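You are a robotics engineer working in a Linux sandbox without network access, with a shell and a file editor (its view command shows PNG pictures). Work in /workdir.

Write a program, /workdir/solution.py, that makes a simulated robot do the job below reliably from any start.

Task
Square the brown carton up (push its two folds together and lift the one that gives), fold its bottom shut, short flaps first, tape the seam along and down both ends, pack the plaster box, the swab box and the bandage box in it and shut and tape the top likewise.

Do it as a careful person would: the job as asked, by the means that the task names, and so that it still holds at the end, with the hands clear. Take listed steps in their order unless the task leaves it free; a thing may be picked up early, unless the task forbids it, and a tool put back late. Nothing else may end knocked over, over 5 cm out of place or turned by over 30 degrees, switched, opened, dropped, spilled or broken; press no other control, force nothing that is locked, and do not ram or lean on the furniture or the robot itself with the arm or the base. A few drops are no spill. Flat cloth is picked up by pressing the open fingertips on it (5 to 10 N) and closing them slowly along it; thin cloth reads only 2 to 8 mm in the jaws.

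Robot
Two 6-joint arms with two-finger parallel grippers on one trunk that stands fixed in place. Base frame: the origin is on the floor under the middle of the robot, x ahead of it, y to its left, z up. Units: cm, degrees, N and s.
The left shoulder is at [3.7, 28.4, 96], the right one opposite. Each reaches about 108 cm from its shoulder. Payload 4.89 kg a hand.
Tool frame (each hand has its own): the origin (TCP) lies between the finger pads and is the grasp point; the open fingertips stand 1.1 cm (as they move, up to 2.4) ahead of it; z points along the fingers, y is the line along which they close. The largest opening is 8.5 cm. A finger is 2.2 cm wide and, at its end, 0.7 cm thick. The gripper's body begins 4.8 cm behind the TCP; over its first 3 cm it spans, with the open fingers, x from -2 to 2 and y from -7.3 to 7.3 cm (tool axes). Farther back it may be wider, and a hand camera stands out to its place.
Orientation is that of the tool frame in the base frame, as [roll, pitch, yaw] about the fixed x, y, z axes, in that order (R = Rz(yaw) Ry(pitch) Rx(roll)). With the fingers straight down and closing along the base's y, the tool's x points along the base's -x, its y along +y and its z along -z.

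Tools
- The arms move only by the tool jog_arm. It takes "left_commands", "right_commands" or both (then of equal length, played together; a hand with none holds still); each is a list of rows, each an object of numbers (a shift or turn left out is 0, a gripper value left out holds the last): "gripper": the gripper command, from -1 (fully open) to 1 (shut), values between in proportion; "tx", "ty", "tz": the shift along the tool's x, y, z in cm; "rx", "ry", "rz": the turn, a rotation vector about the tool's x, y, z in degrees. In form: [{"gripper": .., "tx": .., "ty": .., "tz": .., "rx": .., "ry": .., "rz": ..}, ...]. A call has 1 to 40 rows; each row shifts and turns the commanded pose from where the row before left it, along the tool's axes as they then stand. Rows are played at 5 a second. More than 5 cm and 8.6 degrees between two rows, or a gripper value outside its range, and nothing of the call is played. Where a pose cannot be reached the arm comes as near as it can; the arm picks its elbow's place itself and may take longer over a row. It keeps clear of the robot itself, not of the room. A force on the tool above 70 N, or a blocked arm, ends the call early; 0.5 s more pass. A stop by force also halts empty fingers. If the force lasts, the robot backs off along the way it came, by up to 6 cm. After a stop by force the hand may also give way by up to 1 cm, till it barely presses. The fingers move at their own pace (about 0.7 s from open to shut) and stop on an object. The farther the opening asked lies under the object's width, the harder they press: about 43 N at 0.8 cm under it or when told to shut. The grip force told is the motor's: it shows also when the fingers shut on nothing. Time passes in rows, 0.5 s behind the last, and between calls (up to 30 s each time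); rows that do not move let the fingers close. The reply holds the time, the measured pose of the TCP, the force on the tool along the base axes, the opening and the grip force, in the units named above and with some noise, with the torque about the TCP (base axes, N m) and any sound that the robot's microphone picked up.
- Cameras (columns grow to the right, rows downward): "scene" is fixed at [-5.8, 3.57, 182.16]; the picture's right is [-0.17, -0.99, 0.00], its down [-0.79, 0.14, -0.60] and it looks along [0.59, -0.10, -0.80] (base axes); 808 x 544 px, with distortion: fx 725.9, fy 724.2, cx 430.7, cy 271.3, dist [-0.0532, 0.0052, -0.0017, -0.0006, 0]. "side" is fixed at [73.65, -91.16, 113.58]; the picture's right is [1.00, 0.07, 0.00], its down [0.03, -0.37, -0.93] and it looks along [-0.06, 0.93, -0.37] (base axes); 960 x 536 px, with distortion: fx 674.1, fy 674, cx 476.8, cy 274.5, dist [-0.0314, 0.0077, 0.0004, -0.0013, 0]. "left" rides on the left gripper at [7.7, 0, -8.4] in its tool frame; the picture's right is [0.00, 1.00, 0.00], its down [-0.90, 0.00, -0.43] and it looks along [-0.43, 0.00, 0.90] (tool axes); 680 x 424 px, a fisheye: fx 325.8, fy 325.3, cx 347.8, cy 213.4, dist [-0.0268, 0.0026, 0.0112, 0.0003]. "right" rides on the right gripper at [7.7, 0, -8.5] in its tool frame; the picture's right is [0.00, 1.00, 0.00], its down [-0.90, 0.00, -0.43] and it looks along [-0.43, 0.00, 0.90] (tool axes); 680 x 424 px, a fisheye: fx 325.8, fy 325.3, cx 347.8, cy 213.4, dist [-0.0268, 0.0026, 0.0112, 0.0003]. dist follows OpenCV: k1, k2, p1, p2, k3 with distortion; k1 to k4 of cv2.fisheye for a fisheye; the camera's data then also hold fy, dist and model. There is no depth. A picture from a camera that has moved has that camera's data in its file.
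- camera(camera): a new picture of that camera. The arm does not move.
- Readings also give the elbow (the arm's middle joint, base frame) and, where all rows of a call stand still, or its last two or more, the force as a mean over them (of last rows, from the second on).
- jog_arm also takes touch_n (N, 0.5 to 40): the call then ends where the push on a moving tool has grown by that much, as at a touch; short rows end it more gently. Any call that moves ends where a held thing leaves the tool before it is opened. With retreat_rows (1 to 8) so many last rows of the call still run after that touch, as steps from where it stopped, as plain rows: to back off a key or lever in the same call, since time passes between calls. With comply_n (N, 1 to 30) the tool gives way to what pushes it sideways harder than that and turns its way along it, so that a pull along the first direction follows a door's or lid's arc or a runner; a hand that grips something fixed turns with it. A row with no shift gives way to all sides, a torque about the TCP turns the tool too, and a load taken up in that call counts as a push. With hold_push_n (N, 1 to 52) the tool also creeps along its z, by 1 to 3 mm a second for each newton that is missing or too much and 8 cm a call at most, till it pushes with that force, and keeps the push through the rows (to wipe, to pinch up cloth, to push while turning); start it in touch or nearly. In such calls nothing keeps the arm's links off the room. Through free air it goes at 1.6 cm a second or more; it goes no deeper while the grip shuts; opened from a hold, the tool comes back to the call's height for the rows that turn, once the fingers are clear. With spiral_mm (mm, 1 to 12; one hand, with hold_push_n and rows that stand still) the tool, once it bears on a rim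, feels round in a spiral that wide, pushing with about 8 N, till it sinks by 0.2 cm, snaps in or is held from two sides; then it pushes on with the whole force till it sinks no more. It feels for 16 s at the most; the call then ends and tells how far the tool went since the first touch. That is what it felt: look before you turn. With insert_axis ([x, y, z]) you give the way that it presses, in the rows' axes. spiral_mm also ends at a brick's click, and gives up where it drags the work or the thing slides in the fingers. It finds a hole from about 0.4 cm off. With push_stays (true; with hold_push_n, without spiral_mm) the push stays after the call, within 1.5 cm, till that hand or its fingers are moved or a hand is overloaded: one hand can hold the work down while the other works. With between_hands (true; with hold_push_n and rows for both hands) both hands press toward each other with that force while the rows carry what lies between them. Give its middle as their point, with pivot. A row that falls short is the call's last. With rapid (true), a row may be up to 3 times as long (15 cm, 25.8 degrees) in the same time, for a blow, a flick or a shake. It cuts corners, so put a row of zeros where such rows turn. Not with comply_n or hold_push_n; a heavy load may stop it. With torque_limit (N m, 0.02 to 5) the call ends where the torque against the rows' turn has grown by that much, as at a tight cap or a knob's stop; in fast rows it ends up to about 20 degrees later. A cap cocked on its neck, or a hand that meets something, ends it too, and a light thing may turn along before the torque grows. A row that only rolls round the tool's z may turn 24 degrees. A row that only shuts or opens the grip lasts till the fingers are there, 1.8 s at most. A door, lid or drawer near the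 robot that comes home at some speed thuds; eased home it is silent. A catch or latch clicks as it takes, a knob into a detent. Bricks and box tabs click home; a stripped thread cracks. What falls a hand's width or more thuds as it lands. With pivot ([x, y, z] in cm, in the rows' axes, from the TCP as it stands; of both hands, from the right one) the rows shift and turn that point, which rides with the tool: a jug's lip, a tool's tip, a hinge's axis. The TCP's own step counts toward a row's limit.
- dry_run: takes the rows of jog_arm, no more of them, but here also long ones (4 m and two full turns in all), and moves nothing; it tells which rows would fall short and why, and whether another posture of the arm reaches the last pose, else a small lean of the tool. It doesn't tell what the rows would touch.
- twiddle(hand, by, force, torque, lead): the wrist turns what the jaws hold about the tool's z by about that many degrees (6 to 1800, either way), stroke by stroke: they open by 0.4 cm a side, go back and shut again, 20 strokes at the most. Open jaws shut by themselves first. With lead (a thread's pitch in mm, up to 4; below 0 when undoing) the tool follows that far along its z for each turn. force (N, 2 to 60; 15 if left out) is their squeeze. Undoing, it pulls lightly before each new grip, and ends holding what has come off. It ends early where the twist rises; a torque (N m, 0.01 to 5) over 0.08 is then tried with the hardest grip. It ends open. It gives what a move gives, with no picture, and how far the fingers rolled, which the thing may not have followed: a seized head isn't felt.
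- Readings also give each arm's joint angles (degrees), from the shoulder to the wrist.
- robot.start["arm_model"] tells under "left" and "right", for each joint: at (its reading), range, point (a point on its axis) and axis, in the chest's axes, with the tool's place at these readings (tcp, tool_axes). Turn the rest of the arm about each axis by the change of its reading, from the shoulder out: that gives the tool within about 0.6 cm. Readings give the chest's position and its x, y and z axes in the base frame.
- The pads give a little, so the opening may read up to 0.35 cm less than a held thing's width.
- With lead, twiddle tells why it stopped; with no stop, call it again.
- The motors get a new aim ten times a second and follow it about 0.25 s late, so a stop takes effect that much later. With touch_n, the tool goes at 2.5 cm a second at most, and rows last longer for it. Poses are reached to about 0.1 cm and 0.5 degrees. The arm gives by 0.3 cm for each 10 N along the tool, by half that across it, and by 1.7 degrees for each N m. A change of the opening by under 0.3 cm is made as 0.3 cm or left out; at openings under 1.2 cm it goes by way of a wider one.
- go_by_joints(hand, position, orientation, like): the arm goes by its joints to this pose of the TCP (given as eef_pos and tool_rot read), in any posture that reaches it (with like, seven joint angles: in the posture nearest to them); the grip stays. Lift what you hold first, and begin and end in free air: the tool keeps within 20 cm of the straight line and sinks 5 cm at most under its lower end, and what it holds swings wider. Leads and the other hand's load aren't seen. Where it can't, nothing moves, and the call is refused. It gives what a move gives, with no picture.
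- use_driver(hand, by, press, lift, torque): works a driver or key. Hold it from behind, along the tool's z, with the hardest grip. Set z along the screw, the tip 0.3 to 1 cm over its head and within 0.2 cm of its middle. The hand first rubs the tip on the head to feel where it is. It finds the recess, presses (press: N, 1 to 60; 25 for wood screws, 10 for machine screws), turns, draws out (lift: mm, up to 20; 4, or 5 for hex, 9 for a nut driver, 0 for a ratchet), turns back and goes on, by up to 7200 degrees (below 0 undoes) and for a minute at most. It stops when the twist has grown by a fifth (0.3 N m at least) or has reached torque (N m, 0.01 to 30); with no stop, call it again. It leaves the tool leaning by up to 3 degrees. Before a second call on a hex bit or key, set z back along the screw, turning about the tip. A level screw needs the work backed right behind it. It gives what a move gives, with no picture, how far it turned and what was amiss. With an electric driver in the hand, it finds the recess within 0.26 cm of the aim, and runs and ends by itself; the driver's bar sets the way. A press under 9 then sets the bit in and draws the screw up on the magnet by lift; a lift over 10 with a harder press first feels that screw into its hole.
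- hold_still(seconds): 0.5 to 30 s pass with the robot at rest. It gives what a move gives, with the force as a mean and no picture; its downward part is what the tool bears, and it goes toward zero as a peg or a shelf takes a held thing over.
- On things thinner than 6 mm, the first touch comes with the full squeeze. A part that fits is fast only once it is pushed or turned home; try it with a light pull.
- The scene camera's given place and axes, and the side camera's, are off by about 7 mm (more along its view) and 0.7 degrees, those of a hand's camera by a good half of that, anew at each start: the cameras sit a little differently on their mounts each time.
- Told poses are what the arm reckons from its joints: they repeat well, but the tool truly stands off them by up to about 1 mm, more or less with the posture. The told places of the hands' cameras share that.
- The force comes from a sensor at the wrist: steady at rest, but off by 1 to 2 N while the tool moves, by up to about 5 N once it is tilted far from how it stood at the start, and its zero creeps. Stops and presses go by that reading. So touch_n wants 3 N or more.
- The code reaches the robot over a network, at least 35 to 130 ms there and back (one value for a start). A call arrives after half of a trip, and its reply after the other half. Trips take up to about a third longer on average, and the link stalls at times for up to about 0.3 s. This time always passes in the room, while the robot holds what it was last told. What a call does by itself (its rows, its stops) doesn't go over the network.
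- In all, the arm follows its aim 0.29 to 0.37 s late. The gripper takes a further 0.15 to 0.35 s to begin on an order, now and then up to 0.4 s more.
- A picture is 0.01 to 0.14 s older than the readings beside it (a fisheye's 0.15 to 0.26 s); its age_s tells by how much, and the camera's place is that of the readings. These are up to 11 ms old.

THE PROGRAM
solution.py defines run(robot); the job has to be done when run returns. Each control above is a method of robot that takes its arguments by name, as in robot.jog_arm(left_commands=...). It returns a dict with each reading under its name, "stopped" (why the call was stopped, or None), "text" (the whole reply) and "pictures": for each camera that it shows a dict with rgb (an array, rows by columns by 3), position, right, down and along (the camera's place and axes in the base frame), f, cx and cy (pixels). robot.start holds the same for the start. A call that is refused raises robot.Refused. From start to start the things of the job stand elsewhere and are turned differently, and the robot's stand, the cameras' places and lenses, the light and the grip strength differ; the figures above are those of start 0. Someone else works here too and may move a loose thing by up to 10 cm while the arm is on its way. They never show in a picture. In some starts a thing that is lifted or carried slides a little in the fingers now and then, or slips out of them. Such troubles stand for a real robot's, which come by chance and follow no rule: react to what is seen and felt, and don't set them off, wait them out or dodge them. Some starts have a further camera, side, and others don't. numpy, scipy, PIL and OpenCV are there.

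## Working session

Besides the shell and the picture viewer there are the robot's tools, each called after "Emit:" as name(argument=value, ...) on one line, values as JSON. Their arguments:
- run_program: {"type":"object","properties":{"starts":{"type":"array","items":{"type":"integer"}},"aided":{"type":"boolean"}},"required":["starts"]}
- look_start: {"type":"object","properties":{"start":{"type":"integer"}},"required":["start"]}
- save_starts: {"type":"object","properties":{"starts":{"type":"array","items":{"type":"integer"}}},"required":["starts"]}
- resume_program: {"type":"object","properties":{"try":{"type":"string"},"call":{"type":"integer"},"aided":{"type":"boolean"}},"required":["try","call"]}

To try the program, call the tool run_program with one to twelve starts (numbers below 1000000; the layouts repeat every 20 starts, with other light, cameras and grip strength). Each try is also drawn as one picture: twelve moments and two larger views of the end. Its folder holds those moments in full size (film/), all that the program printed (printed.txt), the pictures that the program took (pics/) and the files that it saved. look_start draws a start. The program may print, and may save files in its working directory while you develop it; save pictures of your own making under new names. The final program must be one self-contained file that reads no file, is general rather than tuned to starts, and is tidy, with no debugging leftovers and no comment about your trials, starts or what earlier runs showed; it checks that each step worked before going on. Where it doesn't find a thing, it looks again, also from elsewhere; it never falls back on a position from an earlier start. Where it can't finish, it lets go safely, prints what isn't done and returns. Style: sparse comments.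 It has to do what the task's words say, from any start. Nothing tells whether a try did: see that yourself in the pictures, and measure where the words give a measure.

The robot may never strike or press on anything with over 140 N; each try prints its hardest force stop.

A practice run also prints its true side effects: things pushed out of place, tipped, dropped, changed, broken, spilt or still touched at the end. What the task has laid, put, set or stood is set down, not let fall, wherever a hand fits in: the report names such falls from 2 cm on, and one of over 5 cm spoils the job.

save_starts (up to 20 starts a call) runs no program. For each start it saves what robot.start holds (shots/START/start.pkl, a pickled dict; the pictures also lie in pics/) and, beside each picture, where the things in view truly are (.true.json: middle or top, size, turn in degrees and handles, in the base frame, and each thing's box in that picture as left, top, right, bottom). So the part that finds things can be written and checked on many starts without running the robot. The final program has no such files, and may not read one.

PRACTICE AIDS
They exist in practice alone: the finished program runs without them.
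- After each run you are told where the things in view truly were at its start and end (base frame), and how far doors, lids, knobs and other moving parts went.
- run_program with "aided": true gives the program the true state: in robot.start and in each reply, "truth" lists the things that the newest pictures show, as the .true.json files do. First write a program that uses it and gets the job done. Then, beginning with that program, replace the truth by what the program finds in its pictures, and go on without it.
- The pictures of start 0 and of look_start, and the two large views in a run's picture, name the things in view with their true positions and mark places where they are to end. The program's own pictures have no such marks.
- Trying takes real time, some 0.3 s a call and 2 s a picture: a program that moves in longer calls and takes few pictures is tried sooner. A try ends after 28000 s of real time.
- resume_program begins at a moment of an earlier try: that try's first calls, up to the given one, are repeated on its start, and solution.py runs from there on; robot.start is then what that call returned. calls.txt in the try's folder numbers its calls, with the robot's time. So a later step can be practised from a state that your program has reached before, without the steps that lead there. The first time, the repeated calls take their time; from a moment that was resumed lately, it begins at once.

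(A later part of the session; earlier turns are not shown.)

```bash
cd /workdir; cat src/core.py
```

```text
"""Squares a flat carton up, shuts and tapes its bottom, packs three boxes and shuts and tapes its top."""
import itertools
import re
from functools import partial

import cv2
import numpy as np
from numpy.linalg import inv, norm
from scipy.spatial.transform import Rotation

X, Y, Z = np.eye(3)
HANDS = ('left', 'right')
SIGN = {'left': -1, 'right': 1}


class Failed(Exception):
    """A step did not work."""


class NoWay(Failed):
    """The arms cannot get at something."""


# ---------------------------------------------------------------- geometry

def sin(a):
    return np.sin(np.radians(a))


def cos(a):
    return np.cos(np.radians(a))


def unit(v):
    return np.asarray(v, float) / norm(v)


def wrap(a, period=360):
    return (a + period / 2) % period - period / 2


def shift(*v):
    T = np.eye(4)
    T[:3, 3] = v[0] if len(v) == 1 else v
    return T


def spin(axis, angle=1.0):
    T = np.eye(4)
    T[:3, :3] = Rotation.from_rotvec(np.asarray(axis, float) * angle, degrees=True).as_matrix()
    return T


def turn_of(T):
    return Rotation.from_matrix(T[:3, :3]).as_rotvec(degrees=True)


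def apply(T, points):
    return np.asarray(points, float) @ T[:3, :3].T + T[:3, 3]


def flat(x, y, z, yaw):
    return shift(x, y, z) @ spin(Z, yaw)


def yaw_of(T):
    return np.degrees(np.arctan2(T[1, 0], T[0, 0]))


def tool(along, camera_side, at, point=(0, 0, 0)):
    """The hand's pose with its fingers `along` and its own `point` lying `at`."""
    z = unit(along)
    y = unit(np.cross(z, camera_side))
    T = np.eye(4)
    T[:3, :3] = np.column_stack([np.cross(y, z), y, z])
    T[:3, 3] = np.asarray(at, float) - T[:3, :3] @ point
    return T


def between(A, B, t):
    T = A @ spin(turn_of(inv(A) @ B), t)
    T[:3, 3] = A[:3, 3] + t * (B[:3, 3] - A[:3, 3])
    return T


def leaning(x, y=0):
    """The way of fingers that point down from a hand leaning by these angles toward x and y."""
    return -unit([np.tan(np.radians(x)), np.tan(np.radians(y)), 1])


def press(along, camera_side, points, at, normal):
    """The hand's pose with the foremost of its `points` lying `at` a face with this normal."""
    R = tool(along, camera_side, (0, 0, 0))
    points = apply(R, points)
    depth = points @ normal
    weights = np.exp((depth.min() - depth) / 0.3)
    point = weights @ points / weights.sum()
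    return shift(at - point + normal * (point @ normal - depth.min())) @ R


def fingertips(gap, sides=(-1, 1)):
    return [(x, s * (gap / 2 + y), tip(gap)) for x in (-1.1, 1.1) for y in (0, 0.7) for s in sides]


def tip(gap):
    """How far the fingertips stand ahead of the TCP at this opening."""
    return np.sqrt(5.72 ** 2 - (gap / 2 - 0.55) ** 2) - 3.26


def block(T, size, poses=slice(None)):
    """Something to keep clear of, at all the poses of a path or at some."""
    return inv(T), np.asarray(size, float) / 2, poses


def clearance(centres, radii, blocks):
    """For each pose, the least distance of its balls from the blocks."""
    least = np.full(len(centres), 50.0)
    for T, half, poses in blocks:
        d = np.abs(apply(T, centres[poses])) - half
        d = norm(np.maximum(d, 0), axis=-1) + np.minimum(d.max(-1), 0)
        least[poses] = np.minimum(least[poses], (d - radii).min(1))
    return least


# ---------------------------------------------------------------- arms

UPPER, FORE, SIDE, WRIST, HAND = 42.5, 39.2, 13.4, 10.0, 24.2
SHOULDER = {h: np.array([6.0, -42.0 * s, 96.0]) for h, s in SIGN.items()}
BEAM = block(shift(0, 0, 40), (32, 112, 80))
PALM = np.array([(0, 0, -14, 4), (8, 0, -10.2, 2.8), (-3.8, 0, -10.5, 2.3), (0, 0, -8, 3),
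                 (0, 5.4, -8, 2), (0, -5.4, -8, 2)])
FINGERS = np.array([(0, y, z, r) for y in (-3.5, 0, 3.5) for z, r in ((0.5, 1.8), (-3.5, 2.4))])


class Posture:
    """An arm at each of some poses: joint angles, balls that enclose it, and its ease (1 good, 0 at a limit)."""

    def __init__(self, hand, poses, extra=()):
        poses = np.asarray(poses)
        s, x, z = SIGN[hand], poses[:, :3, 0], poses[:, :3, 2]
        wrist = poses[:, :3, 3] - HAND * z - SHOULDER[hand]
        radius = np.maximum(norm(wrist[:, :2], axis=1), SIDE + 0.1)
        pan = np.arctan2(wrist[:, 1], wrist[:, 0]) - s * np.arcsin(SIDE / radius)
        out = np.stack([np.cos(pan), np.sin(pan), 0 * pan], 1)
        across = np.cross(Z, out)
        bend = np.arccos(np.clip(s * (z * across).sum(1), -1, 1))
        pitch = np.arctan2(-(z * out).sum(1), -z[:, 2])
        link = np.cos(pitch)[:, None] * out - np.sin(pitch)[:, None] * Z
        end = wrist - WRIST * link - s * SIDE * across
        length = norm(end, axis=1)
        elbow = np.arccos(np.clip((length ** 2 - UPPER ** 2 - FORE ** 2) / (2 * UPPER * FORE), -1, 1))
        lift = (np.arctan2((end * out).sum(1), end[:, 2])
                - np.arctan2(FORE * np.sin(elbow), UPPER + FORE * np.cos(elbow)))
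        roll = s * np.arctan2((np.cross(-link, x) * z).sum(1), -(link * x).sum(1))
        q = np.degrees(np.stack([pan, lift, elbow, lift + elbow - pitch, bend, np.unwrap(roll)], 1))
        self.q = q
        self.ease = np.min([(UPPER + FORE - 0.3 - length) / 3, (radius - 22) / 8, (163 - q[:, 2]) / 10,
                            (268 - q[:, 3]) / 15, (q[:, 3] + 10) / 20, (80 - np.abs(q[:, 4] - 90)) / 15,
                            (174 - np.abs(q[:, 5])) / 10], 0)
        joint = UPPER * (np.sin(lift)[:, None] * out + np.cos(lift)[:, None] * Z)
        balls = [(s * 13.8 * across + joint * t, 6) for t in np.linspace(0.2, 1, 6)]
        balls += [(joint + (end - joint) * t, 5.8 - 1.3 * t) for t in np.linspace(0, 1, 8)]
        balls += [(end + s * SIDE * across * t, 4.6) for t in (0.5, 1)]
        balls += [(wrist + link * t, 4.6) for t in (-12.5, -5)] + [(wrist + z * t, 4.6) for t in (-2.5, 0, 5)]
        own = np.vstack([PALM, *extra])
        self.centres = np.concatenate([np.stack([c for c, _ in balls], 1) + SHOULDER[hand],
                                       np.einsum('nij,kj->nki', poses[:, :3, :3], own[:, :3]) + poses[:, None, :3, 3]], 1)
        self.radii = np.concatenate([[r for _, r in balls], own[:, 3]])

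    def room(self, blocks):
        return clearance(self.centres, self.radii, blocks)

    def apart(self, other):
        d = norm(self.centres[:, 6:, None] - other.centres[:, None, 6:], axis=-1)
        return (d - self.radii[6:, None] - other.radii[6:]).min((1, 2))

    def merit(self, blocks):
        return min(1.0, self.ease.min(), self.room(blocks).min() / 3)


def choose(options, blocks, extra=None, keep=12):
    """Of each hand's options (cost, poses, note) those that go best together; gives the merit and the notes."""
    ranked = []
    for hand, some in options.items():
        rated = []
        for cost, poses, note in some:
            posture = Posture(hand, poses, (extra or {}).get(hand, ()))
            rated.append((1 if note is None else posture.merit(blocks), cost, posture, note))
        ranked.append(sorted(rated, key=lambda r: r[1] - r[0])[:keep])
    best = None
    for picks in itertools.product(*ranked):
        merit, cost = min(p[0] for p in picks), sum(p[1] for p in picks)
        if best and merit - cost <= best[0]:
            continue
        if len(picks) == 2:
            merit = min(merit, (picks[0][2].apart(picks[1][2]).min() - 1) / 4)
        if not best or merit - cost > best[0]:
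            best = merit - cost, merit, {h: p[3] for h, p in zip(options, picks)}
    return best[1:]


def swing(hand, A, B, n, before=(), after=()):
    """Poses from A to B, between those before and after, that roll the wrist the way its joint allows."""
    axis = np.cross(A[:3, 2], B[:3, 2])
    tilt = axis / max(norm(axis), 1e-9) * np.degrees(np.arctan2(norm(axis), A[:3, 2] @ B[:3, 2]))
    roll = turn_of(inv(spin(tilt) @ A) @ B)[2]
    times = np.linspace(0, 1, n + 1)

    def path(by):
        poses = np.array([spin(tilt, t) @ A @ spin(Z, by * t) for t in times])
        poses[:, :3, 3] = A[:3, 3] + times[:, None] * (B[:3, 3] - A[:3, 3])
        return [*before, *poses, *after]

    poses = path(roll)
    last = Posture(hand, poses).q[-1, 5]
    if abs(last) > 180:
        poses = path(roll - 360 * np.sign(last) * SIGN[hand])
    return poses[1:]


class Arms:
    def __init__(self, robot):
        self.robot = robot
        self.last = dict(robot.start)
        self.aim = {h: self.pose(h) for h in HANDS}
        self.load = {h: () for h in HANDS}
        self.holding = set()
        self.heard = []

    def pose(self, hand):
        T = shift(self.last[hand + '_eef_pos'])
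        T[:3, :3] = Rotation.from_euler('xyz', self.last[hand + '_tool_rot'], degrees=True).as_matrix()
        return T

    def force(self, hand):
        return np.array(self.last[hand + '_ft_force'], float)

    def gap(self, hand):
        return self.last[hand + '_finger_gap']

    def settle(self, *hands):
        for h in hands or HANDS:
            self.aim[h] = self.pose(h)

    def move(self, paths, step=3.0, turn=7.0, gap=None, rest=0, **options):
        """Takes the hands through their poses together; gives the reason if the move was cut short."""
        paths = {h: [self.aim[h], *np.reshape(p, (-1, 4, 4))] for h, p in paths.items()}
        rows = {h: [] for h in paths}
        for k in range(1, max(map(len, paths.values()))):
            legs = {h: (p[min(k - 1, len(p) - 1)], p[min(k, len(p) - 1)]) for h, p in paths.items()}
            n = max(max(norm(B[:3, 3] - A[:3, 3]) / step, norm(turn_of(inv(A) @ B)) / turn) for A, B in legs.values())
            n = max(1, int(np.ceil(n - 1e-6)))
            for h, (A, B) in legs.items():
                rows[h] += [between(A, B, i / n) for i in range(1, n + 1)]
        for h in rows:
            rows[h] += [rows[h][-1]] * rest
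        for first in range(0, max(map(len, rows.values())), 40):
            commands = {}
            for h in rows:
                commands[h + '_commands'] = []
                for T in rows[h][first:first + 40]:
                    D, self.aim[h] = inv(self.aim[h]) @ T, T
                    row = dict(zip(('tx', 'ty', 'tz', 'rx', 'ry', 'rz'), map(float, [*D[:3, 3], *turn_of(D)])))
                    if gap is not None:
                        row['gripper'] = float(np.clip(1 - (gap[h] if isinstance(gap, dict) else gap) / 4.25, -1, 1))
                    commands[h + '_commands'].append(row)
            reply = self.robot.jog_arm(**commands, **options)
            self.last.update(reply)
            self.heard += re.findall(r'\w+', ''.join(re.findall(r'heard: (.*)', reply['text'])))
            trouble = reply['stopped'] or ('out of reach' if 'out of reach' in reply['text'] else None)
            if trouble:
                self.settle(*rows)
                if 'left the tool' in trouble and not any(h + ' hand' in trouble for h in self.holding):
                    row = first + int(re.search(r'row (\d+)', trouble).group(1)) - 1
                    return self.move({h: r[row:] or r[-1:] for h, r in rows.items()}, step, turn, gap, **options)
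                return trouble
        return None

    def go(self, paths, **how):
        trouble = self.move(paths, **how)
        if trouble:
            raise Failed(trouble)

    def bear(self, hand, force):
        """Presses straight down, and keeps doing so while the other hand works."""
        down = -self.aim[hand][2, :3]
        self.go({hand: self.aim[hand]}, rest=5, hold_push_n=force, insert_axis=down.tolist(), push_stays=True)
        self.settle(hand)

    def grip(self, gap, *hands):
        self.move({h: self.aim[h] for h in hands}, gap=gap, rest=4)

    def take(self, gap, *hands):
        self.grip(gap, *hands)
        self.holding |= set(hands)

    def release(self, gap, *hands):
        self.holding -= set(hands)
        self.load.update({h: () for h in hands})
        self.grip(gap, *hands)

    def back_off(self, by, *hands, **how):
        self.settle(*hands)
        self.go({h: self.aim[h] @ shift(0, 0, -by) for h in hands}, **how)

    def route(self, start, goals, blocks):
        """The hands' paths through free air, by way of places high enough to clear the blocks and each other."""
        ends = {h: (start[h], goals.get(h, start[h])) for h in HANDS}
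        best = None
        for rise, draw in ((0, 0), (6, 0), (12, 0), (12, 8), (20, 8), (20, 16), (30, 12), (30, 24),
                           (6, -6), (12, -10), (20, -8), (20, -16), (30, -14)):
            paths = {}
            for h, (A, B) in ends.items():
                if h not in goals:
                    paths[h] = [A] * 18
                    continue
                top = max(A[2, 3], B[2, 3], min(A[2, 3], B[2, 3]) + rise) if rise else 0
                over = []
                for T in (A, B):
                    home = unit((SHOULDER[h] - T[:3, 3]) * (1, 1, 0)) * draw
                    over.append(shift(home + Z * max(0, top - T[2, 3])) @ T)
                paths[h] = swing(h, *over, 12, [between(A, over[0], t) for t in (0, 0.3, 0.6)],
                                 [between(over[1], B, t) for t in (0.4, 0.7, 1)])
            postures = {h: Posture(h, [ends[h][0], *paths[h]], (FINGERS, *self.load[h])) for h in HANDS}
            measures = [(postures['left'].apart(postures['right']) - 1) / 4]
            for h in goals:
                measures += [postures[h].ease, postures[h].room(blocks) / 3]
            worst = min(m.min() - min(1, m[0], m[-1]) for m in measures) - (rise + abs(draw)) / 300
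            if not best or worst > best[0]:
                best = worst, {h: paths[h] for h in goals}
            if best[0] > -0.1:
                break
        return best

    def travel(self, goals, blocks, gap=None, tries=3):
        self.settle(*goals)
        worst, paths = self.route(self.aim, goals, blocks)
        stages = [paths]
        if len(goals) == 2 and worst < -0.3:
            for order in (HANDS, HANDS[::-1]):
                a = self.route(self.aim, {order[0]: goals[order[0]]}, blocks)
                b = self.route({**self.aim, order[0]: goals[order[0]]}, {order[1]: goals[order[1]]}, blocks)
                if min(a[0], b[0]) > worst:
                    worst, stages = min(a[0], b[0]), [a[1], b[1]]
        note('route', round(worst, 2)) if worst < -0.25 else None
        for paths in stages:
            moved = [k for k in range(18) if any(
                not np.allclose(p[k], p[k - 1] if k else self.aim[h], atol=1e-3) for h, p in paths.items())]
            trouble = self.move({h: [p[k] for k in moved or [0]] for h, p in paths.items()},
                                step=4 if worst > -0.9 else 1, turn=8.3 if worst > -0.9 else 3, gap=gap, rest=1)
            if trouble == 'out of reach' and tries:
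                note('short', self.last['text'][:200])
                return self.travel(goals, blocks, gap, tries - 1)
            if trouble:
                raise Failed(trouble)
```

```bash
cd /workdir; sed -n 1,400p src/steps.py
```

```text
# ---------------------------------------------------------------- the job

GUN = 'tape gun'
GUN_PARTS = (((12.6, 2.2, 4.3), (-8.8, -1.7)), ((10.6, 10.6, 5.8), (3.35, 0.95)), ((8, 5, 5.8), (11.5, -4)))
GRASP = tool((sin(41), 0, -cos(41)), -X, (-4.7, -1.71, 2.85))
GUN_BALLS = np.array([(14.2, -5, 4.4, 1.6), (14.2, -5, 1.4, 1.6), (10.2, -2, 2.9, 3), (3.4, 1, 2.9, 5.4),
                      (-4.8, -1.7, 2.9, 2.2), (-8.8, -1.7, 2.9, 2.2), (-13.3, -1.7, 2.9, 2.2)])
GUN_BALLS[:, :3] = apply(inv(GRASP), GUN_BALLS[:, :3])
SLOTS = {'plaster box': 5, 'swab box': -5, 'bandage box': 4.5}


def up(by, T):
    return shift(0, 0, by) @ T


def on_flap(outward, angle, radius, clear=0.0, inner=False):
    """A point on a flap that is folded in by this angle, and its normal, seen from the middle of the opening."""
    hinge = LONG / 2 * outward - BOARD * Z if outward[0] else SHORT / 2 * outward
    along, face = cos(angle) * Z - sin(angle) * outward, sin(angle) * Z + cos(angle) * outward
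    if inner:
        return hinge + radius * along - clear * face, -face
    return hinge + radius * along + (BOARD + clear) * face, face


def alike(A, B, period=360):
    return norm((A - B)[:2, 3]) < 1.2 and abs(wrap(yaw_of(A) - yaw_of(B), period)) < 6


class Job:
    def __init__(self, robot):
        self.arms = Arms(robot)
        self.fixed = [BEAM]
        self.loose, self.places, self.offset = {}, {}, {}
        self.held = GRASP
        self.merits = []

    # ------------------------------------------------------------ the room

    def furnish(self, L):
        """The table, the wall, its rail and the leaflet, from the middle of the leaflet's foot."""
        self.table = L
        self.fixed = [BEAM, block(L @ shift(0, -5, -36), (160, 50, 72)), block(L @ shift(0, 30, 50), (300, 20, 300)),
                      block(L @ shift(20, 16, 31), (100, 8, 3)), block(L @ LEAFLET @ shift(0, 2, 15), (43, 4, 31))]

    def enter(self, name, T, *parts):
        self.places[name] = T
        self.loose[name] = [block(T @ shift(*middle, size[2] / 2), size) for size, middle in parts]

    def stand(self, stance, T):
        """Notes how and where the carton stands; T lies on the table under the middle of its walls."""
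        size, middle, height = STANCES[stance]
        self.stance, self.middle, self.mouth = stance, up(height, T), up(height + DEEP / 2, T)
        self.enter('carton', T, (size, middle))

    def level(self, T):
        return up(self.table[2, 3] - T[2, 3], T)

    def on_table(self, point):
        u, v, _ = apply(inv(self.table), point)
        return abs(u) < 65 and -35 < v < 18

    def blocks(self, *but):
        return self.fixed + [b for name, parts in self.loose.items() if name not in but for b in parts]

    # ------------------------------------------------------------ moving

    def plan(self, what, paths, but=('carton',), more=(), still=None, load=None, least=-0.2):
        """Picks for each hand the best of the paths that its function gives; a hand without one stays where it is."""
        options = {}
        for hand, (path, *choices) in paths.items():
            options[hand] = [(sum(c.index(v) for c, v in zip(choices, how)) / 100, path(*how), how)
                             for how in itertools.product(*choices)]
        n = len(options[hand][0][1])
        for hand in set(HANDS) - set(options):
            options[hand] = [(0, [self.arms.pose(hand) if still is None else still] * n, None)]
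        merit, picks = choose(options, self.blocks(*but) + list(more), load or self.arms.load, keep=20)
        note('plan', what, round(merit, 2), picks)
        self.merits.append(merit)
        if merit < least:
            raise NoWay('no way for the arms to ' + what)
        return {h: paths[h][0](*picks[h]) for h in paths}

    def travel(self, goals, **how):
        self.arms.travel(goals, self.blocks(), **how)

    def follow(self, paths, first, last=None, **how):
        self.arms.go({h: p[first:last] for h, p in paths.items()}, **how)

    def lift(self, by, *hands):
        self.arms.settle(*hands)
        return self.arms.move({h: up(by, self.arms.aim[h]) for h in hands}, step=1.5)

    def choose_place(self):
        """The spot near the table's front edge where the arms get best at the carton in all the steps to come."""
        rated, F, start = [], self.places['carton'], self.stance
        for yaw, u in itertools.product((0, -10, 10, 48), (-5, -8, -2, -11)):
            depth = (LONG * abs(sin(yaw)) + SHORT * cos(yaw)) / 2 + 1.7
            self.place, self.merits = self.table @ flat(u, depth - self.edge, 0, yaw), []
            try:
                for stance in ('standing', 'lying', 'open'):
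                    self.turning(stance)
                    self.stand(stance, self.place)
                    if stance != 'lying':
                        self.bracing(self.back_flap(self.front_flap(self.short_flaps()['left'][-1])[-1])[-1])
                for name, slot in SLOTS.items():
                    self.packing(name, slot, self.places[name], BOXES[name], self.place @ shift(35, -10, 35) @ spin(X, 180))
                rated.append((min(self.merits) - len(rated) / 100, self.place))
            except NoWay:
                rated.append((len(self.merits) / 100 - 1, self.place))
            self.stand(start, F)
            if rated[-1][0] > 0.45:
                break
        merit, self.place = max(rated, key=lambda r: r[0])
        note('PLACE', round(merit, 2), (inv(self.table) @ self.place)[:2, 3].round(1), round(yaw_of(inv(self.table) @ self.place)))

    # ------------------------------------------------------------ looking

    def view(self, camera, reply=None):
        """A camera's picture, with the robot's own parts left out."""
        arms = self.arms
        reply = reply or arms.robot.camera(camera=camera)
        arms.last.update(reply)
        picture = reply['pictures'][camera]
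        if camera in HANDS and self.offset.get(camera, (0, 0))[1] < 0.5 and arms.gap(camera) > 8:
            found = camera_offset(picture, arms.pose(camera), arms.gap(camera))
            self.offset[camera] = max(found, self.offset.get(camera, found), key=lambda f: f[1])
        view = View(picture, self.offset[camera][0] if camera in self.offset else (0, 0, 0))
        for hand in HANDS:
            y, z = arms.gap(hand) / 2, tip(arms.gap(hand))
            fingers = [(0, s * (y + a), z - b, r) for s in (-1, 1)
                       for a, b, r in ((0.4, 0.8, 1.4), (0.6, 2.3, 1.5), (0.9, 4, 1.9), (1.2, 6, 2.5))]
            posture = Posture(hand, [arms.pose(hand)], (fingers,))
            view.hide(posture.centres[0], posture.radii)
        record(camera, reply, view)
        return view

    def look(self, targets, distance=42, slants=(35, 25, 45, 15), attempt=0):
        """Takes the hands' cameras to where they see their targets, and gives their views."""
        def pose(hand, slant, toward, side):
            ray = self.table[:3, :3] @ leaning(SIGN[hand] * slant, -toward)
            side = (self.table @ spin(Z, SIGN[hand] * side))[:3, :3] @ -Y
            return [tool(ray, side, targets[hand] - (distance + 3 * attempt) * ray) @ spin(Y, 14) @ shift(-7.7, 0, 8.45)]

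        towards = ((15, 25, 5, 35), (35, 30, 40, 20), (0, 5, -5, 15))[attempt % 3]
        paths = self.plan('look', {h: (partial(pose, h), slants, towards, (0, 45, -45, 90, -90)) for h in targets}, but=())
        self.travel({h: p[0] for h, p in paths.items()}, gap=8.5)
        return [self.view(h) for h in targets]

    def survey(self):
        """Finds the table by its leaflet, and the things on it."""
        arms = self.arms
        views = [self.view(camera, arms.robot.start) for camera in arms.robot.start['pictures']]
        for attempt in range(3):
            L, score = find_leaflet(views, TABLE)
            report('leaflet', L, score)
            if score > 0.35:
                break
            arms.go({h: shift(-6, -8 * SIGN[h], 6) @ arms.aim[h] for h in HANDS}, rest=1)
            views = [self.view(camera) for camera in arms.robot.start['pictures']]
        else:
            raise Failed('cannot make out the table')
        self.furnish(L)
        views = self.look({h: apply(L, (SIGN[h] * 30, -16, 0)) for h in HANDS}, 45, (5, 15, -5))
        self.furnish(settle_leaflet(views, L, 3)[0])
        self.edge = find_edge(views, self.table)
        report('leaflet', self.table, self.edge)
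        for name, side in ((GUN, 1), *[(name, -1) for name in BOXES]):
            self.places[name] = self.table @ shift(side * 32, -12, 0)
            self.spot(name, views)
        self.stand('flat', self.table @ shift(-6, -15, 0))

    def spot(self, name, views):
        """Finds the gun or a small box on the table; gives its pose and its size, or nothing."""
        if name == GUN:
            (T, score), size = find_gun(views, self.table[2, 3], self.on_table), None
        else:
            T, size, score = find_box(views, name, self.table[2, 3], self.on_table)
        report(name, T, score)
        if score > 0.55:
            self.enter(name, T, *(GUN_PARTS if name == GUN else [(size, (0, 0))]))
            return T, size

    def see(self, *stances, hands=HANDS, slants=(35, 25, 45, 15)):
        """Finds the carton in one of these stances."""
        for attempt in range(3):
            views = self.look({h: up(3, self.middle)[:3, 3] for h in hands}, 42, slants, attempt)
            views += [self.view(h) for h in HANDS if h not in hands]
            if self.recognise(views, *stances):
                return views
        raise Failed('cannot make out the carton')

    def recognise(self, views, *stances):
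        found = [(*find_carton(views, stance, self.level(self.middle)), stance) for stance in stances]
        T, angle, score, stance = max(found, key=lambda f: f[2])
        if stance in ('capped', 'shut'):
            T = self.level(find_seam(views, up(STANCES[stance][2] + DEEP / 2, T)))
        report('carton', T, [(f[3], round(float(f[2]), 2)) for f in found], stance, angle)
        if score > 0.4:
            self.stand(stance, T)
            self.angle = angle
        return score > 0.4

    def reach(self, name, hand, paths):
        """Takes a hand over a thing, and makes sure that it is still there; gives the hand's path and the thing's size."""
        before = None
        for attempt in range(5):
            places = {hand: up(3, self.places[name])[:3, 3]}
            found = self.spot(name, self.look(places, 32, (10, 0, 20, -10), 0 if before else attempt))
            if not found:
                continue
            poses = paths(*found)
            self.travel({hand: poses[0]})
            if before and alike(before[0], found[0], 180):
                return poses, found[1]
            before, again = found, self.spot(name, [self.view(hand)])
            if again and alike(again[0], found[0], 180):
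                return poses, found[1]
        raise Failed('cannot find the ' + name)

    # ------------------------------------------------------------ squaring

    def square(self):
        self.see('flat')
        for attempt in range(6):
            try:
                self.raise_walls(check=attempt < 3)
            except Failed as trouble:
                probe('TROUBLE ' + str(trouble), cams=['scene'])
                self.lift(8, *HANDS)
            self.see('tube', 'flat')
            if abs(self.angle - 90) < 9:
                return
        raise Failed('the carton does not stay square')

    def raise_walls(self, check):
        """Pushes the carton's folds together, lifts the right one and creases the corners well past square."""
        start = min(self.angle, 80)
        arc = [(start, -1.5, 0), (start, 0, 0)] + [step for step in (
            (0, 0.8, 0), (8, 0.8, 0), (15, 0.7, 0), (25, 0.4, 0), (35, 0.2, 0), (47, 0.2, 0), (60, 0.2, 0), (70, 0.1, 0),
            (80, 0, 0.05), (88, 0, 0.25)) if step[0] >= start]

        def left():
            poses = []
            for angle, squeeze, _ in arc:
                lean = np.interp(angle, (50, 86), (8, 24))
                at = (-11 + min(squeeze, 0) - np.interp(angle, (50, 86), (0, 0.25)), 0, max(BOARD, 2.2 * sin(lean) + 0.05))
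                poses.append(F @ tool(leaning(-lean), -X, at, (-1.1, 0, tip(5))))
            return [up(6, poses[0]), *poses]

        def right(side, toward):
            poses = []
            for angle, squeeze, sink in arc:
                lean, angle = np.interp(angle, (30, 100), (18, 40)), max(angle, 2)
                at = (11 - squeeze + (SHORT - sink) * cos(angle), 0, BOARD + (SHORT - sink) * sin(angle))
                corner = (-1.1 * side, 0.7 * side * np.sign(toward), tip(0))
                poses.append(F @ shift(at) @ spin(X, toward) @ tool(leaning(lean), side * X, (0, 0, 0), corner))
            return [up(6, poses[0]), *poses]

        def on_top(angle, slide=0.0, clear=-0.3):
            at = np.array([SHORT * cos(angle) + slide - 1, 0, 2 * BOARD + SHORT * sin(angle) + clear])
            return F @ press(leaning(-25), -X, fingertips(5), at, Z)

        arms, F = self.arms, self.places['carton']
        choices = {'left': (left,), 'right': (right, (-1, 1), (0, 15, 25, 35))}
        paths = self.plan('square the carton', choices)
        self.travel({h: p[0] for h, p in paths.items()}, gap={'left': 5, 'right': 0})
        if self.stance == 'flat':
            if check and flat_has_moved([self.view(h) for h in HANDS], F):
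                raise Failed('the carton has been moved')
            self.feel_table(paths['left'][1])
            F = self.level(F)
            paths = self.plan('square the carton', choices)
        self.follow(paths, 1, 2, step=1.5, rest=1)
        free = arms.force('right') - arms.force('left')
        self.follow(paths, 2, 4, step=0.3, rest=2)
        probe('pushed')
        if self.stance == 'flat' and (arms.force('right') - arms.force('left') - free) @ F[:3, 0] < 4:
            raise Failed('the fingers do not meet the folds')
        self.follow(paths, 4, step=1, rest=1)
        probe('raised')
        arms.go({'left': [shift(-F[:3, 0]) @ arms.aim['left'], on_top(88, -15, 2), on_top(88, 0, 2)]}, step=2.5)
        arms.go({'left': on_top(88)}, step=0.6, rest=2)
        arms.go({'left': [on_top(a) for a in (95, 102, 110, 118)]}, step=0.7, rest=1)
        arms.back_off(6, 'right')
        arms.go({'left': [on_top(126), on_top(133)]}, step=0.7, rest=22)
        probe('peak')
        arms.go({'left': [on_top(a, 0, 0) for a in (125, 115, 105)] + [on_top(95, 0, 0.6), on_top(90, 0, 4)]}, step=1.2)
        self.stand('tube', F)

    def feel_table(self, T):
        """Takes the table's height from a touch of the left hand near the pose T."""
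        arms = self.arms
        T = shift(self.places['carton'][:3, 0] * -0.5) @ T
        arms.go({'left': up(1.5, T)}, step=2, rest=1)
        if not arms.move({'left': up(-2, T)}, step=0.15, touch_n=4):
            raise Failed('cannot feel the table')
        height = apply(arms.pose('left'), fingertips(5))[:, 2].min()
        note('table', round(height, 2), 'seen', round(self.table[2, 3], 2), arms.force('left'))
        arms.go({'left': up(2, T)}, step=2)
        self.furnish(up(height - self.table[2, 3], self.table))

    # ------------------------------------------------------------ turning

    def turn(self, stance):
        """Tips the carton away by a quarter turn, into this stance at the working place."""
        before = self.stance
        for _ in range(4):
            held = self.quarter_turn(stance)
            self.see(*([stance] if held else [stance, before]))
            if self.stance == stance:
                return
        raise Failed('the carton does not turn over')

    def turning(self, stance):
        """The hands' paths: the left turns the carton by one end wall, about the right's fingertips on the other."""
        K, end = self.middle, up(STANCES[stance][2] + 0.1, self.place)
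        top = max(K[2, 3], end[2, 3]) + 4
        states = [K] + [up(top - T[2, 3], T) @ spin(X, -90 * t)
                        for t in np.linspace(0, 1, 7) for T in [between(K, end, t)]] + [end @ spin(X, -90)]

        def path(s, frames, lean, start, roll):
            along = -s * sin(lean) * X + cos(lean) * (sin(start) * Y - cos(start) * Z)
            side = cos(roll) * s * X + sin(roll) * unit(np.cross(along, X))
            grasp = [press(along, side, fingertips(5 if s < 0 else 0), s * (LONG / 2 + BOARD + clear) * X, s * X)
                     for clear in (2.5, 0)]
            return [up(4, frames[0] @ grasp[0]), frames[0] @ grasp[0], *[T @ grasp[1] for T in frames],
                    frames[-1] @ grasp[0], up(4, frames[-1] @ grasp[0])]

        level = [flat(*T[:3, 3], yaw_of(T)) for T in states]
        return states, self.plan('turn the carton over', {
            'left': (partial(path, -1, states), (45, 35, 55), (55, 45, 65, 35), (0,)),
            'right': (partial(path, 1, level), (38, 45, 32, 26), (20, 35, 0, 50, -15, 65), (25, -25, 100, -100))},
            load={'left': ([(0, -2.9, 1, 0.3), (0, 2.9, 1, 0.3)],)})

    def quarter_turn(self, stance):
        """Tells whether the carton stayed between the hands."""
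        arms, (states, paths) = self.arms, self.turning(stance)

        def push(T):
            return (arms.force('right') - arms.force('left') - free) @ T[:3, 0] / 2

        self.travel({h: p[0] for h, p in paths.items()}, gap={'left': 5, 'right': 0})
        self.follow(paths, 1, 2, step=2)
        free, squeeze = arms.force('right') - arms.force('left'), 0
        self.follow(paths, 2, 3, step=1, rest=1)
        while push(states[0]) < 7:
            if squeeze > 1.3:
                arms.go({h: [p[1], p[0]] for h, p in paths.items()}, step=1.5)
                return False
            squeeze += np.clip((10 - push(states[0])) / 45, 0.08, 0.25)
            arms.go({h: shift(-SIGN[h] * squeeze * states[0][:3, 0]) @ p[2] for h, p in paths.items()}, rest=2)
        note('push', round(squeeze, 2), round(push(states[0]), 1))
        for h, p in paths.items():
            p[2:-2] = [shift(-SIGN[h] * squeeze * T[:3, 0]) @ pose for T, pose in zip(states, p[2:-2])]
        self.follow(paths, 3, -3, step=2, turn=5)
        self.follow(paths, -3, -2, step=1.2, rest=1)
        held = push(states[-1]) > 3
        probe(f'turned {push(states[-1]):.1f}')
        self.follow(paths, -2, step=1.5)
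        self.stand(stance, self.place)
        return held

    # ------------------------------------------------------------ folding

    def short_flaps(self):
        """The hands' paths; the left's open fingers end on both short flaps."""
        C = self.mouth

        def left(side, back):
            arc = (0, 5.8, 2), (0, 5.8), (15, 5.8), (30, 5.8), (45, 6), (55, 6.2), (62, 6.4), (76, 6.4), (103, 6.1)
            poses = [C @ press(leaning(0, back), side * Y, fingertips(8.5, [-side]), *np.add(on_flap(-X, *f), [3.2 * Y, 0 * Y]))
                     for f in arc]
            return [up(5, poses[0]), *poses, poses[-1]]

        def right(side, lean, front):
            arc = (0, 5.8, 2), (0, 5.8), (15, 5.8), (32, 5.6), (52, 5), (72, 4), (88, 3.2), (92, 3.2), (92, 3.2)
            poses = [C @ press(leaning(lean, -front), side * X, fingertips(0), *np.add(on_flap(X, *f), [3.2 * Y, 0 * Y]))
                     for f in arc]
            return [up(5, poses[0]), *poses, C @ shift(5, 0, 10) @ inv(C) @ poses[-1]]

        return self.plan('fold the short flaps', {'left': (left, (1, -1), (0, 10, 20)),
                                                  'right': (right, (1, -1), (35, 45, 25), (0, 15, 25))})

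    def front_flap(self, left):
        """The right hand's path, first on the flap's edge, so that the carton does not slide, then on its face."""
        C, clear = self.mouth, 5.5 if self.stance == 'splayed' else 2.5

        def path(side, lean, aside):
            hand = leaning(aside, -lean), side * Y
            edge = [C @ press(*hand, [(0, y, tip(0)) for y in (-0.7, 0.7)], on_flap(-Y, angle, FLAP - sink)[0] + X - ahead * Y, Z)
                    for angle, sink, ahead in ((0, 0.1, clear), (2, 0.1, 0), (6, 0.4, 0), (15, 0.4, 0), (25, 0.4, 0),
                                               (35, 0.3, 0), (45, 0.2, 0))]
            face = [C @ press(*hand, fingertips(0), *np.add(on_flap(-Y, *f), [u * X, 0 * X]))
                    for u, *f in ((1.5, 58, 5.8), (2.5, 70, 4.8), (3.5, 82, 4), (3.5, 90, 3.5, -1.0))]
            return [up(5, edge[0]), *edge, *face]

        return self.plan('fold the front flap', {'right': (path, (-1, 1), (35, 45), (10, 25, 0))}, still=left)['right']
```

```bash
cd /workdir; sed -n 400,760p src/steps.py
```

```text
    def back_flap(self, right):
        """The left hand's path; its open fingers end on both long flaps."""
        C, out = self.mouth, -20 * (self.stance == 'splayed')

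        def path(side, lean):
            arc = ((out, 6.6, 2), (out, 6.6), (out / 2, 6.7), (10, 6.7), (25, 6.4), (40, 5.9), (55, 5.2), (70, 4.2), (82, 3.3),
                   (90, 2.9, -0.9))
            poses = [C @ press(leaning(-lean), side * X, fingertips(8.5, [-side]),
                               *np.add(on_flap(Y, *f), [np.interp(f[0], (40, 82), (-2, -4.5)) * X, 0 * X])) for f in arc]
            return [up(5, poses[0]), *poses]

        return self.plan('fold the back flap', {'left': (path, (-1, 1), (35, 45, 25))}, still=right)['left']

    def fold_short(self):
        arms, paths = self.arms, self.short_flaps()
        self.travel({h: p[0] for h, p in paths.items()}, gap={'left': 8.5, 'right': 0})
        free = arms.force('left')
        self.follow(paths, 1, -1, step=1.2, rest=1)
        self.follow(paths, -1, step=2.5)
        probe(f'short flaps {(arms.force("left") - free)[2]:.1f}')
        if (arms.force('left') - free)[2] < 1.5:
            raise Failed('the short flaps are not under the fingers')

    def fold_long(self, stance):
        """Folds the long flaps, and leaves the left hand holding them down."""
        arms = self.arms
        path = self.front_flap(arms.pose('left'))
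        self.travel({'right': path[0]}, gap=0)
        arms.go({'right': path[1:]}, step=1, rest=1)
        probe('front flap')
        arms.go({'left': up(np.clip(self.mouth[2, 3] + 10 - arms.aim['left'][2, 3], 0, 10), arms.aim['left'])}, step=2.5)
        path = self.back_flap(arms.pose('right'))
        self.travel({'left': path[0]}, gap=8.5)
        arms.go({'left': path[1:]}, step=1, rest=1)
        arms.back_off(7, 'right')
        arms.bear('left', 20)
        probe('shut')
        if abs(apply(inv(self.mouth) @ arms.pose('left'), fingertips(8.5))[:, 2].min()) > 1.3:
            raise Failed('the long flaps do not lie flat')
        self.stand(stance, self.places['carton'])

    def splay(self):
        """Bends the long flaps outward, to make room for the hand."""
        C = self.mouth

        def path(s, side, lean, outward):
            arc = [(0, 5.8, 2.5), (0, 5.8), (-15, 5.8), (-25, 5.8), (-35, 5.8), (-42, 5.8), (-25, 5.8, 0.5), (-10, 5.8, 1)]
            poses = [C @ press(leaning(s * lean, -s * outward), side * s * X, fingertips(0), *on_flap(-s * Y, *f, inner=True))
                     for f in arc]
            return [up(4, poses[0]), *poses, up(5, poses[-1])]

        ends = [block(C @ shift(s * 11.2, 0, 3.5), (0.4, 14.4, 7.5)) for s in (-1, 1)]
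        paths = self.plan('open the flaps out', {
            h: (partial(path, SIGN[h]), (-1, 1), (30, 40, 20), (0, -10)) for h in HANDS}, more=ends)
        self.travel({h: p[0] for h, p in paths.items()}, gap=0)
        self.follow(paths, 1, 7, step=1.2, rest=4)
        self.follow(paths, 7, step=2)
        self.stand('splayed', self.places['carton'])
        self.see('splayed')

    # ------------------------------------------------------------ taping

    def seal(self, stance):
        """Shuts the flaps that stand up, short ones first, and tapes them."""
        for _ in range(4):
            try:
                if self.stance != stance:
                    self.fold_short()
                self.fold_long(stance)
            except Failed as trouble:
                probe('TROUBLE ' + str(trouble), cams=['scene'])
                self.lift(10, *HANDS)
                self.see(self.stance)
                continue
            self.tape()
            if self.taped(stance):
                return
        raise Failed('the flaps do not stay shut')

    def taped(self, stance):
        shows = np.nan
        for slants in ((48, 42, 35), (55, 40, 30)):
            shows = np.fmax(shows, tape_shows(self.see(stance, slants=slants), self.mouth))
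            note('TAPE', np.round(shows, 2))
            if (shows > 0.12).all():
                break
        return not (shows <= 0.12).any()

    def tape(self):
        arms = self.arms
        for _ in range(3):
            self.see(self.stance, hands=['right'])
            if self.take_gun() and self.bring_gun():
                break
            arms.release(5.5, 'right')
            arms.back_off(6, 'right')
            arms.bear('left', 20)
        else:
            raise Failed('cannot hold the tape gun')
        try:
            self.lay_tape()
        except Failed as trouble:
            probe('TROUBLE ' + str(trouble), cams=['left', 'scene'])
            arms.settle('right')
            arms.go({'right': up(np.clip(self.mouth[2, 3] + 25 - arms.aim['right'][2, 3], 3, 12), arms.aim['right'])}, step=1.5)
        for _ in range(3):
            if self.put_gun_back():
                break
            arms.release(5.5, 'right')
            self.take_gun()
        arms.settle('left')
        arms.go({'left': up(6, arms.aim['left'])})

    def gun(self, u, z, angle):
        """The right hand's pose with the gun's roller at this place in the plane of the seam."""
        return self.mouth @ shift(u, 0, z) @ spin(X, 90) @ spin(Z, angle) @ inv(ROLLER) @ self.held

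    def has_gun(self):
        return 1.7 < self.arms.gap('right') < 2.7

    def carry(self, hand, goal, name):
        """Takes a held thing through free air, and tells whether it is still in the fingers."""
        try:
            self.arms.travel({hand: goal}, self.blocks(name))
        except Failed as trouble:
            if 'left the tool' not in str(trouble):
                raise
            probe('DROPPED', cams=['scene'])
            return False
        return True

    def gun_grasp(self, G, _=None):
        def path(back):
            grasp = G @ GRASP
            return [up(9 - 0.75 * back, grasp @ shift(0, 0, -back)), up(0.5, grasp @ shift(0, 0, -1.5)), grasp]

        return self.plan('take the gun', {'right': (path, (8, 4, 1.5, 0))}, [GUN], least=0.1)['right']

    def draw_gun(self):
        """Slides the gun by its handle to the nearest spot where the hand can take it properly."""
        arms, G = self.arms, self.places[GUN]
        inward = unit((SHOULDER['right'] - G[:3, 3]) * (1, 1, 0))
        for by, yaw in itertools.product((0, 2.5, -2.5, 4, -4, 7, 10, 14), (yaw_of(G), yaw_of(self.table) + 90)):
            goal = flat(*G[:3, 3] + by * inward, yaw)
            try:
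                self.gun_grasp(goal)
                if self.merits[-1] > 0.45:
                    break
            except NoWay:
                pass

        def paths(G, _):
            def path(along, lean, side):
                grasp = tool((sin(lean), 0, -cos(lean)), side * X, (along, -1.71, 3.1))
                poses = [between(G, goal, t) @ grasp for t in np.linspace(0, 1, 7)]
                return [up(8, poses[0]), *poses, up(8, poses[-1])]

            return self.plan('draw the gun near', {'right': (path, (-8, -12), (20, 0, 40, -20), (-1, 1))}, [GUN])['right']

        poses, _ = self.reach(GUN, 'right', paths)
        arms.grip(5.5, 'right')
        if not arms.move({'right': poses[1]}, step=0.5, rest=1, touch_n=8):
            arms.grip(0, 'right')
            arms.move({'right': poses[2:-1]}, step=1, turn=4, rest=1)
            arms.grip(5.5, 'right')
            self.enter(GUN, goal, *GUN_PARTS)
        self.lift(8, 'right')

    def take_gun(self):
        arms = self.arms
        for _ in range(2):
            try:
                self.gun_path, _ = self.reach(GUN, 'right', self.gun_grasp)
                break
            except NoWay:
                self.draw_gun()
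        else:
            return False
        arms.grip(5.5, 'right')
        if arms.move({'right': self.gun_path[1:]}, step=0.5, rest=1, touch_n=8):
            return False
        arms.take(0, 'right')
        if not self.has_gun():
            return False
        self.places.setdefault('rest', self.gun_path[-1] @ inv(GRASP))
        self.held, arms.load['right'] = GRASP, (GUN_BALLS,)
        del self.loose[GUN]
        arms.settle('right')
        arms.move({'right': up(5, arms.aim['right'])})
        probe('gun')
        return self.has_gun()

    def bring_gun(self):
        """Takes the gun to the right end of the seam, and sees there how it lies in the fingers."""
        if not self.carry('right', self.gun(14.5, 3, -80), GUN):
            return False
        view, hand = self.view('left'), self.arms.pose('right')
        G, score = find_held_gun(view, hand @ inv(GRASP))
        note('HELD', apply(inv(hand @ inv(GRASP)) @ G, ROLLER[:3, 3]) - ROLLER[:3, 3], turn_of(inv(hand @ inv(GRASP)) @ G), round(score, 2))
        if score > 0.45:
            self.held = inv(G) @ hand
        probe('gun ready', cams=['left'])
        return self.has_gun()

    def put_gun_back(self):
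        arms, G = self.arms, self.places['rest']
        grasp = G @ self.held
        if not (self.has_gun() and self.carry('right', up(5, grasp), GUN)):
            return False
        arms.go({'right': up(1.2, grasp)}, step=2, rest=1)
        arms.move({'right': up(-0.4, grasp)}, step=0.2, touch_n=5)
        probe('gun down')
        there = self.has_gun()
        arms.release(5.5, 'right')
        self.enter(GUN, G, *GUN_PARTS)
        arms.go({'right': [up(0.5, grasp @ shift(0, 0, -1.5)), up(8, grasp @ shift(0, 0, -1.5))]})
        return there

    def bracing(self, holding):
        """The left hand's path from the seam to the back flap, out of the way of the gun."""
        C, gun, lifted = self.mouth, self.gun, up(4, holding)

        def path(way, u, aside):
            T = C @ press(leaning(*way), spin(Z, aside)[:3, 1], fingertips(8.5), np.array([u, 5.8, BOARD - 0.4]), Z)
            return [lifted, *swing('left', lifted, up(4, T), 4), *[T] * 9]

        def run(cut):
            return [gun(14.5, -4.6, -80), *[gun(7, 1.6, -80)] * 4, *[gun(u, 1.6, -65 - u) for u in (4, 0, -4, -8, -11)],
                    gun(-13, 1, -39), gun(-12.5, -5.5, cut), gun(-17, -5.5, -39), gun(-17, 5, -39)]

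        ways = [(-30, 35), (-30, 40), (-15, 40), (-15, 45), (0, 40), (0, 45), (-30, 30), (15, 40), (15, 30)]
        paths = self.plan('hold the carton from behind', {'left': (path, ways, (-7, -5, -2), (30, 15, 0)), 'right': (run, (-48, -39))},
                          but=['carton', *(BOXES if self.stance == 'open' else ())], load={'right': (GUN_BALLS,)})
        return paths['left'][:6], -39 - norm(turn_of(paths['right'][-3] @ inv(paths['right'][-2])))

    def lay_tape(self):
        """Runs the gun up the right end, along the seam and down the left end, and pulls the tape off."""
        arms, C, gun = self.arms, self.mouth, self.gun

        def roller():
            return apply(inv(C), (arms.pose('right') @ inv(self.held) @ ROLLER)[:3, 3])

        def roll(goal, **how):
            """Rolls over the top with a steady push, and gives the roller's height."""
            axis = -between(arms.aim['right'], np.reshape(goal, (-1, 4, 4))[-1], 0.5)[2, :3]
            arms.go({'right': goal}, hold_push_n=11, insert_axis=axis.tolist(), **how)
            arms.settle('right')
            probe(f'rolled {roller()}')
            if not (-0.5 < roller()[2] < 3 and self.has_gun()):
                raise Failed('the roller is not on the seam')
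            return roller()[2]

        def meet(goal):
            if not arms.move({'right': goal}, step=0.3, touch_n=3):
                raise Failed('the roller does not meet the carton')
            return roller()[0]

        brace, cut = self.bracing(arms.pose('left'))
        arms.go({'right': gun(14.5, -4.6, -80)}, step=2, rest=1)
        wall = meet(gun(10, -4.6, -80))
        arms.go({'right': gun(wall - 1.25, -4.6, -80)}, step=0.3, rest=2)
        probe(f'wall {wall:.2f} {roller()}')
        arms.go({'right': [gun(wall - 1.25, 3, -80), gun(wall - 2.2, 3, -80), gun(wall - 2.2, 2.3, -80)]}, step=0.8)
        top = roll(arms.aim['right'], rest=7, push_stays=True)
        top = roll(gun(wall - 5.5, top, -80), step=0.8, push_stays=True)
        arms.settle('left')
        arms.go({'left': brace[:5]})
        arms.go({'left': brace[5]}, step=1.2, rest=1)
        arms.bear('left', 20)
        probe('braced')
        arms.settle('right')
        top = roll([arms.aim['right']] * 2 + [gun(wall - 23.4, top, -55)], step=0.8)
        arms.go({'right': [gun(wall - 24, top + 0.3, -39), gun(wall - 26, top, -39), gun(wall - 26, top - 1.5, -39)]},
                step=0.8, turn=5)
        far = meet(gun(wall - 22, top - 1.5, -39))
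        arms.go({'right': gun(far + 1.1, top - 1.5, -39)}, step=0.3, rest=2)
        probe(f'far {far:.2f} {roller()}')
        arms.go({'right': gun(far + 1.1, top - 7, -39)}, step=0.7, rest=1)
        probe(f'down {roller()}')
        arms.go({'right': [gun(far + 0.4, top - 7, cut), gun(far - 4.5, top - 7, -39), gun(far - 4.5, top + 4, -39)]}, step=2)
        probe('away')

    # ------------------------------------------------------------ packing

    def packing(self, name, slot, I, size, right=None):
        """The left hand's path from over a small box at I to a slot, lengthwise, with the camera inside the flaps."""
        C = self.mouth
        goal = C @ shift(slot, 0, BOARD - DEEP)
        bulk = np.array([(9.8, 0, -8.5), (9.8, 0, -12), (-5.6, 0, -8.5), (-5.6, 0, -12.5), (-3.8, 0, -16), (3.8, 0, -16)])

        def grasp(side, lean, offset):
            return press(leaning(lean), side * X, fingertips(size[1]), np.array([offset, 0, 1.2]), Z)

        def fits(how):
            points = apply(inv(C) @ goal @ grasp(*how), bulk)
            return np.abs(points[points[:, 2] < FLAP + 1, 0]).max(initial=0) < LONG / 2 - 0.9

        def path(how, flip):
            source, T = I @ spin(Z, flip) @ grasp(*how), goal @ grasp(*how)
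            over = up(DEEP + FLAP + 2.5, T)
            return [up(7, source), source, up(over[2, 3] - source[2, 3], source), over, up(9, T), T]

        inward = -np.sign(slot)
        hows = list(filter(fits, itertools.product((inward, -inward), (0, -10, 10, -20, 20), (0, 1.2 * inward, 2.4 * inward))))
        carton = [block(self.places['carton'] @ shift(0, 0, z), size, slice(2))
                  for z, size in ((8.7, STANCES['open'][0]), (14, (22, 20.5, 7)))]
        return self.plan('pack the ' + name, {'left': (path, hows, (0, 180))}, [name, 'carton'], carton, right)['left']

    def pack(self, name):
        """Sets a small box into the carton, at one end or else at the other."""
        arms, slot = self.arms, SLOTS[name]
        for _ in range(5):
            poses, size = self.reach(name, 'left', partial(self.packing, name, slot))
            arms.grip(size[1] + 1.8, 'left')
            if not arms.move({'left': poses[1]}, step=0.5, rest=1, touch_n=8):
                arms.take(size[1] - 0.9, 'left')
                probe('gripped')
                if self.has_box(size) and not arms.move({'left': poses[2]}) and self.carry('left', poses[3], name):
                    arms.move({'left': up(-0.8, poses[5])}, step=0.4, touch_n=3.5)
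                    height = (arms.pose('left') - poses[5])[2, 3]
                    probe(f'set {height:.2f}')
                    if self.has_box(size) and height + size[2] > DEEP - 2 * BOARD:
                        slot = -slot
                        if not arms.move({'left': poses[3]}) and self.carry('left', poses[2], name):
                            arms.move({'left': up(2, poses[1])}) or arms.move({'left': up(-0.5, poses[1])}, step=0.3, touch_n=3.5)
                arms.release(size[1] + 1, 'left')
            self.lift(poses[3][2, 3] - arms.pose('left')[2, 3], 'left')
            self.travel({'left': poses[3]}, gap=8.5)
            views = [self.view(h) for h in HANDS]
            if not self.recognise(views, 'splayed'):
                views = self.see('splayed')
            if self.packed(name, views[0]):
                del self.loose[name]
                return
        raise Failed('cannot get the ' + name + ' into the carton')

    def has_box(self, size):
        return abs(self.arms.gap('left') - size[1]) < 0.55

    def packed(self, name, view):
        found = [(area, apply(inv(self.mouth), middle)) for area, middle, _ in patches(view, name, self.mouth[2, 3] - 5)]
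        note('PACKED', *[f'{a:.0f} {m[:2]}' for a, m in found])
        return any(area > 8 and abs(u) < LONG / 2 and abs(v) < SHORT / 2 for area, (u, v, _) in found)

    def work(self):
        self.survey()
        self.square()
        self.choose_place()
        self.turn('standing')
        self.seal('capped')
        self.turn('lying')
        self.turn('open')
        self.splay()
        for name in BOXES:
            self.pack(name)
        self.see('splayed')
        self.seal('shut')
```

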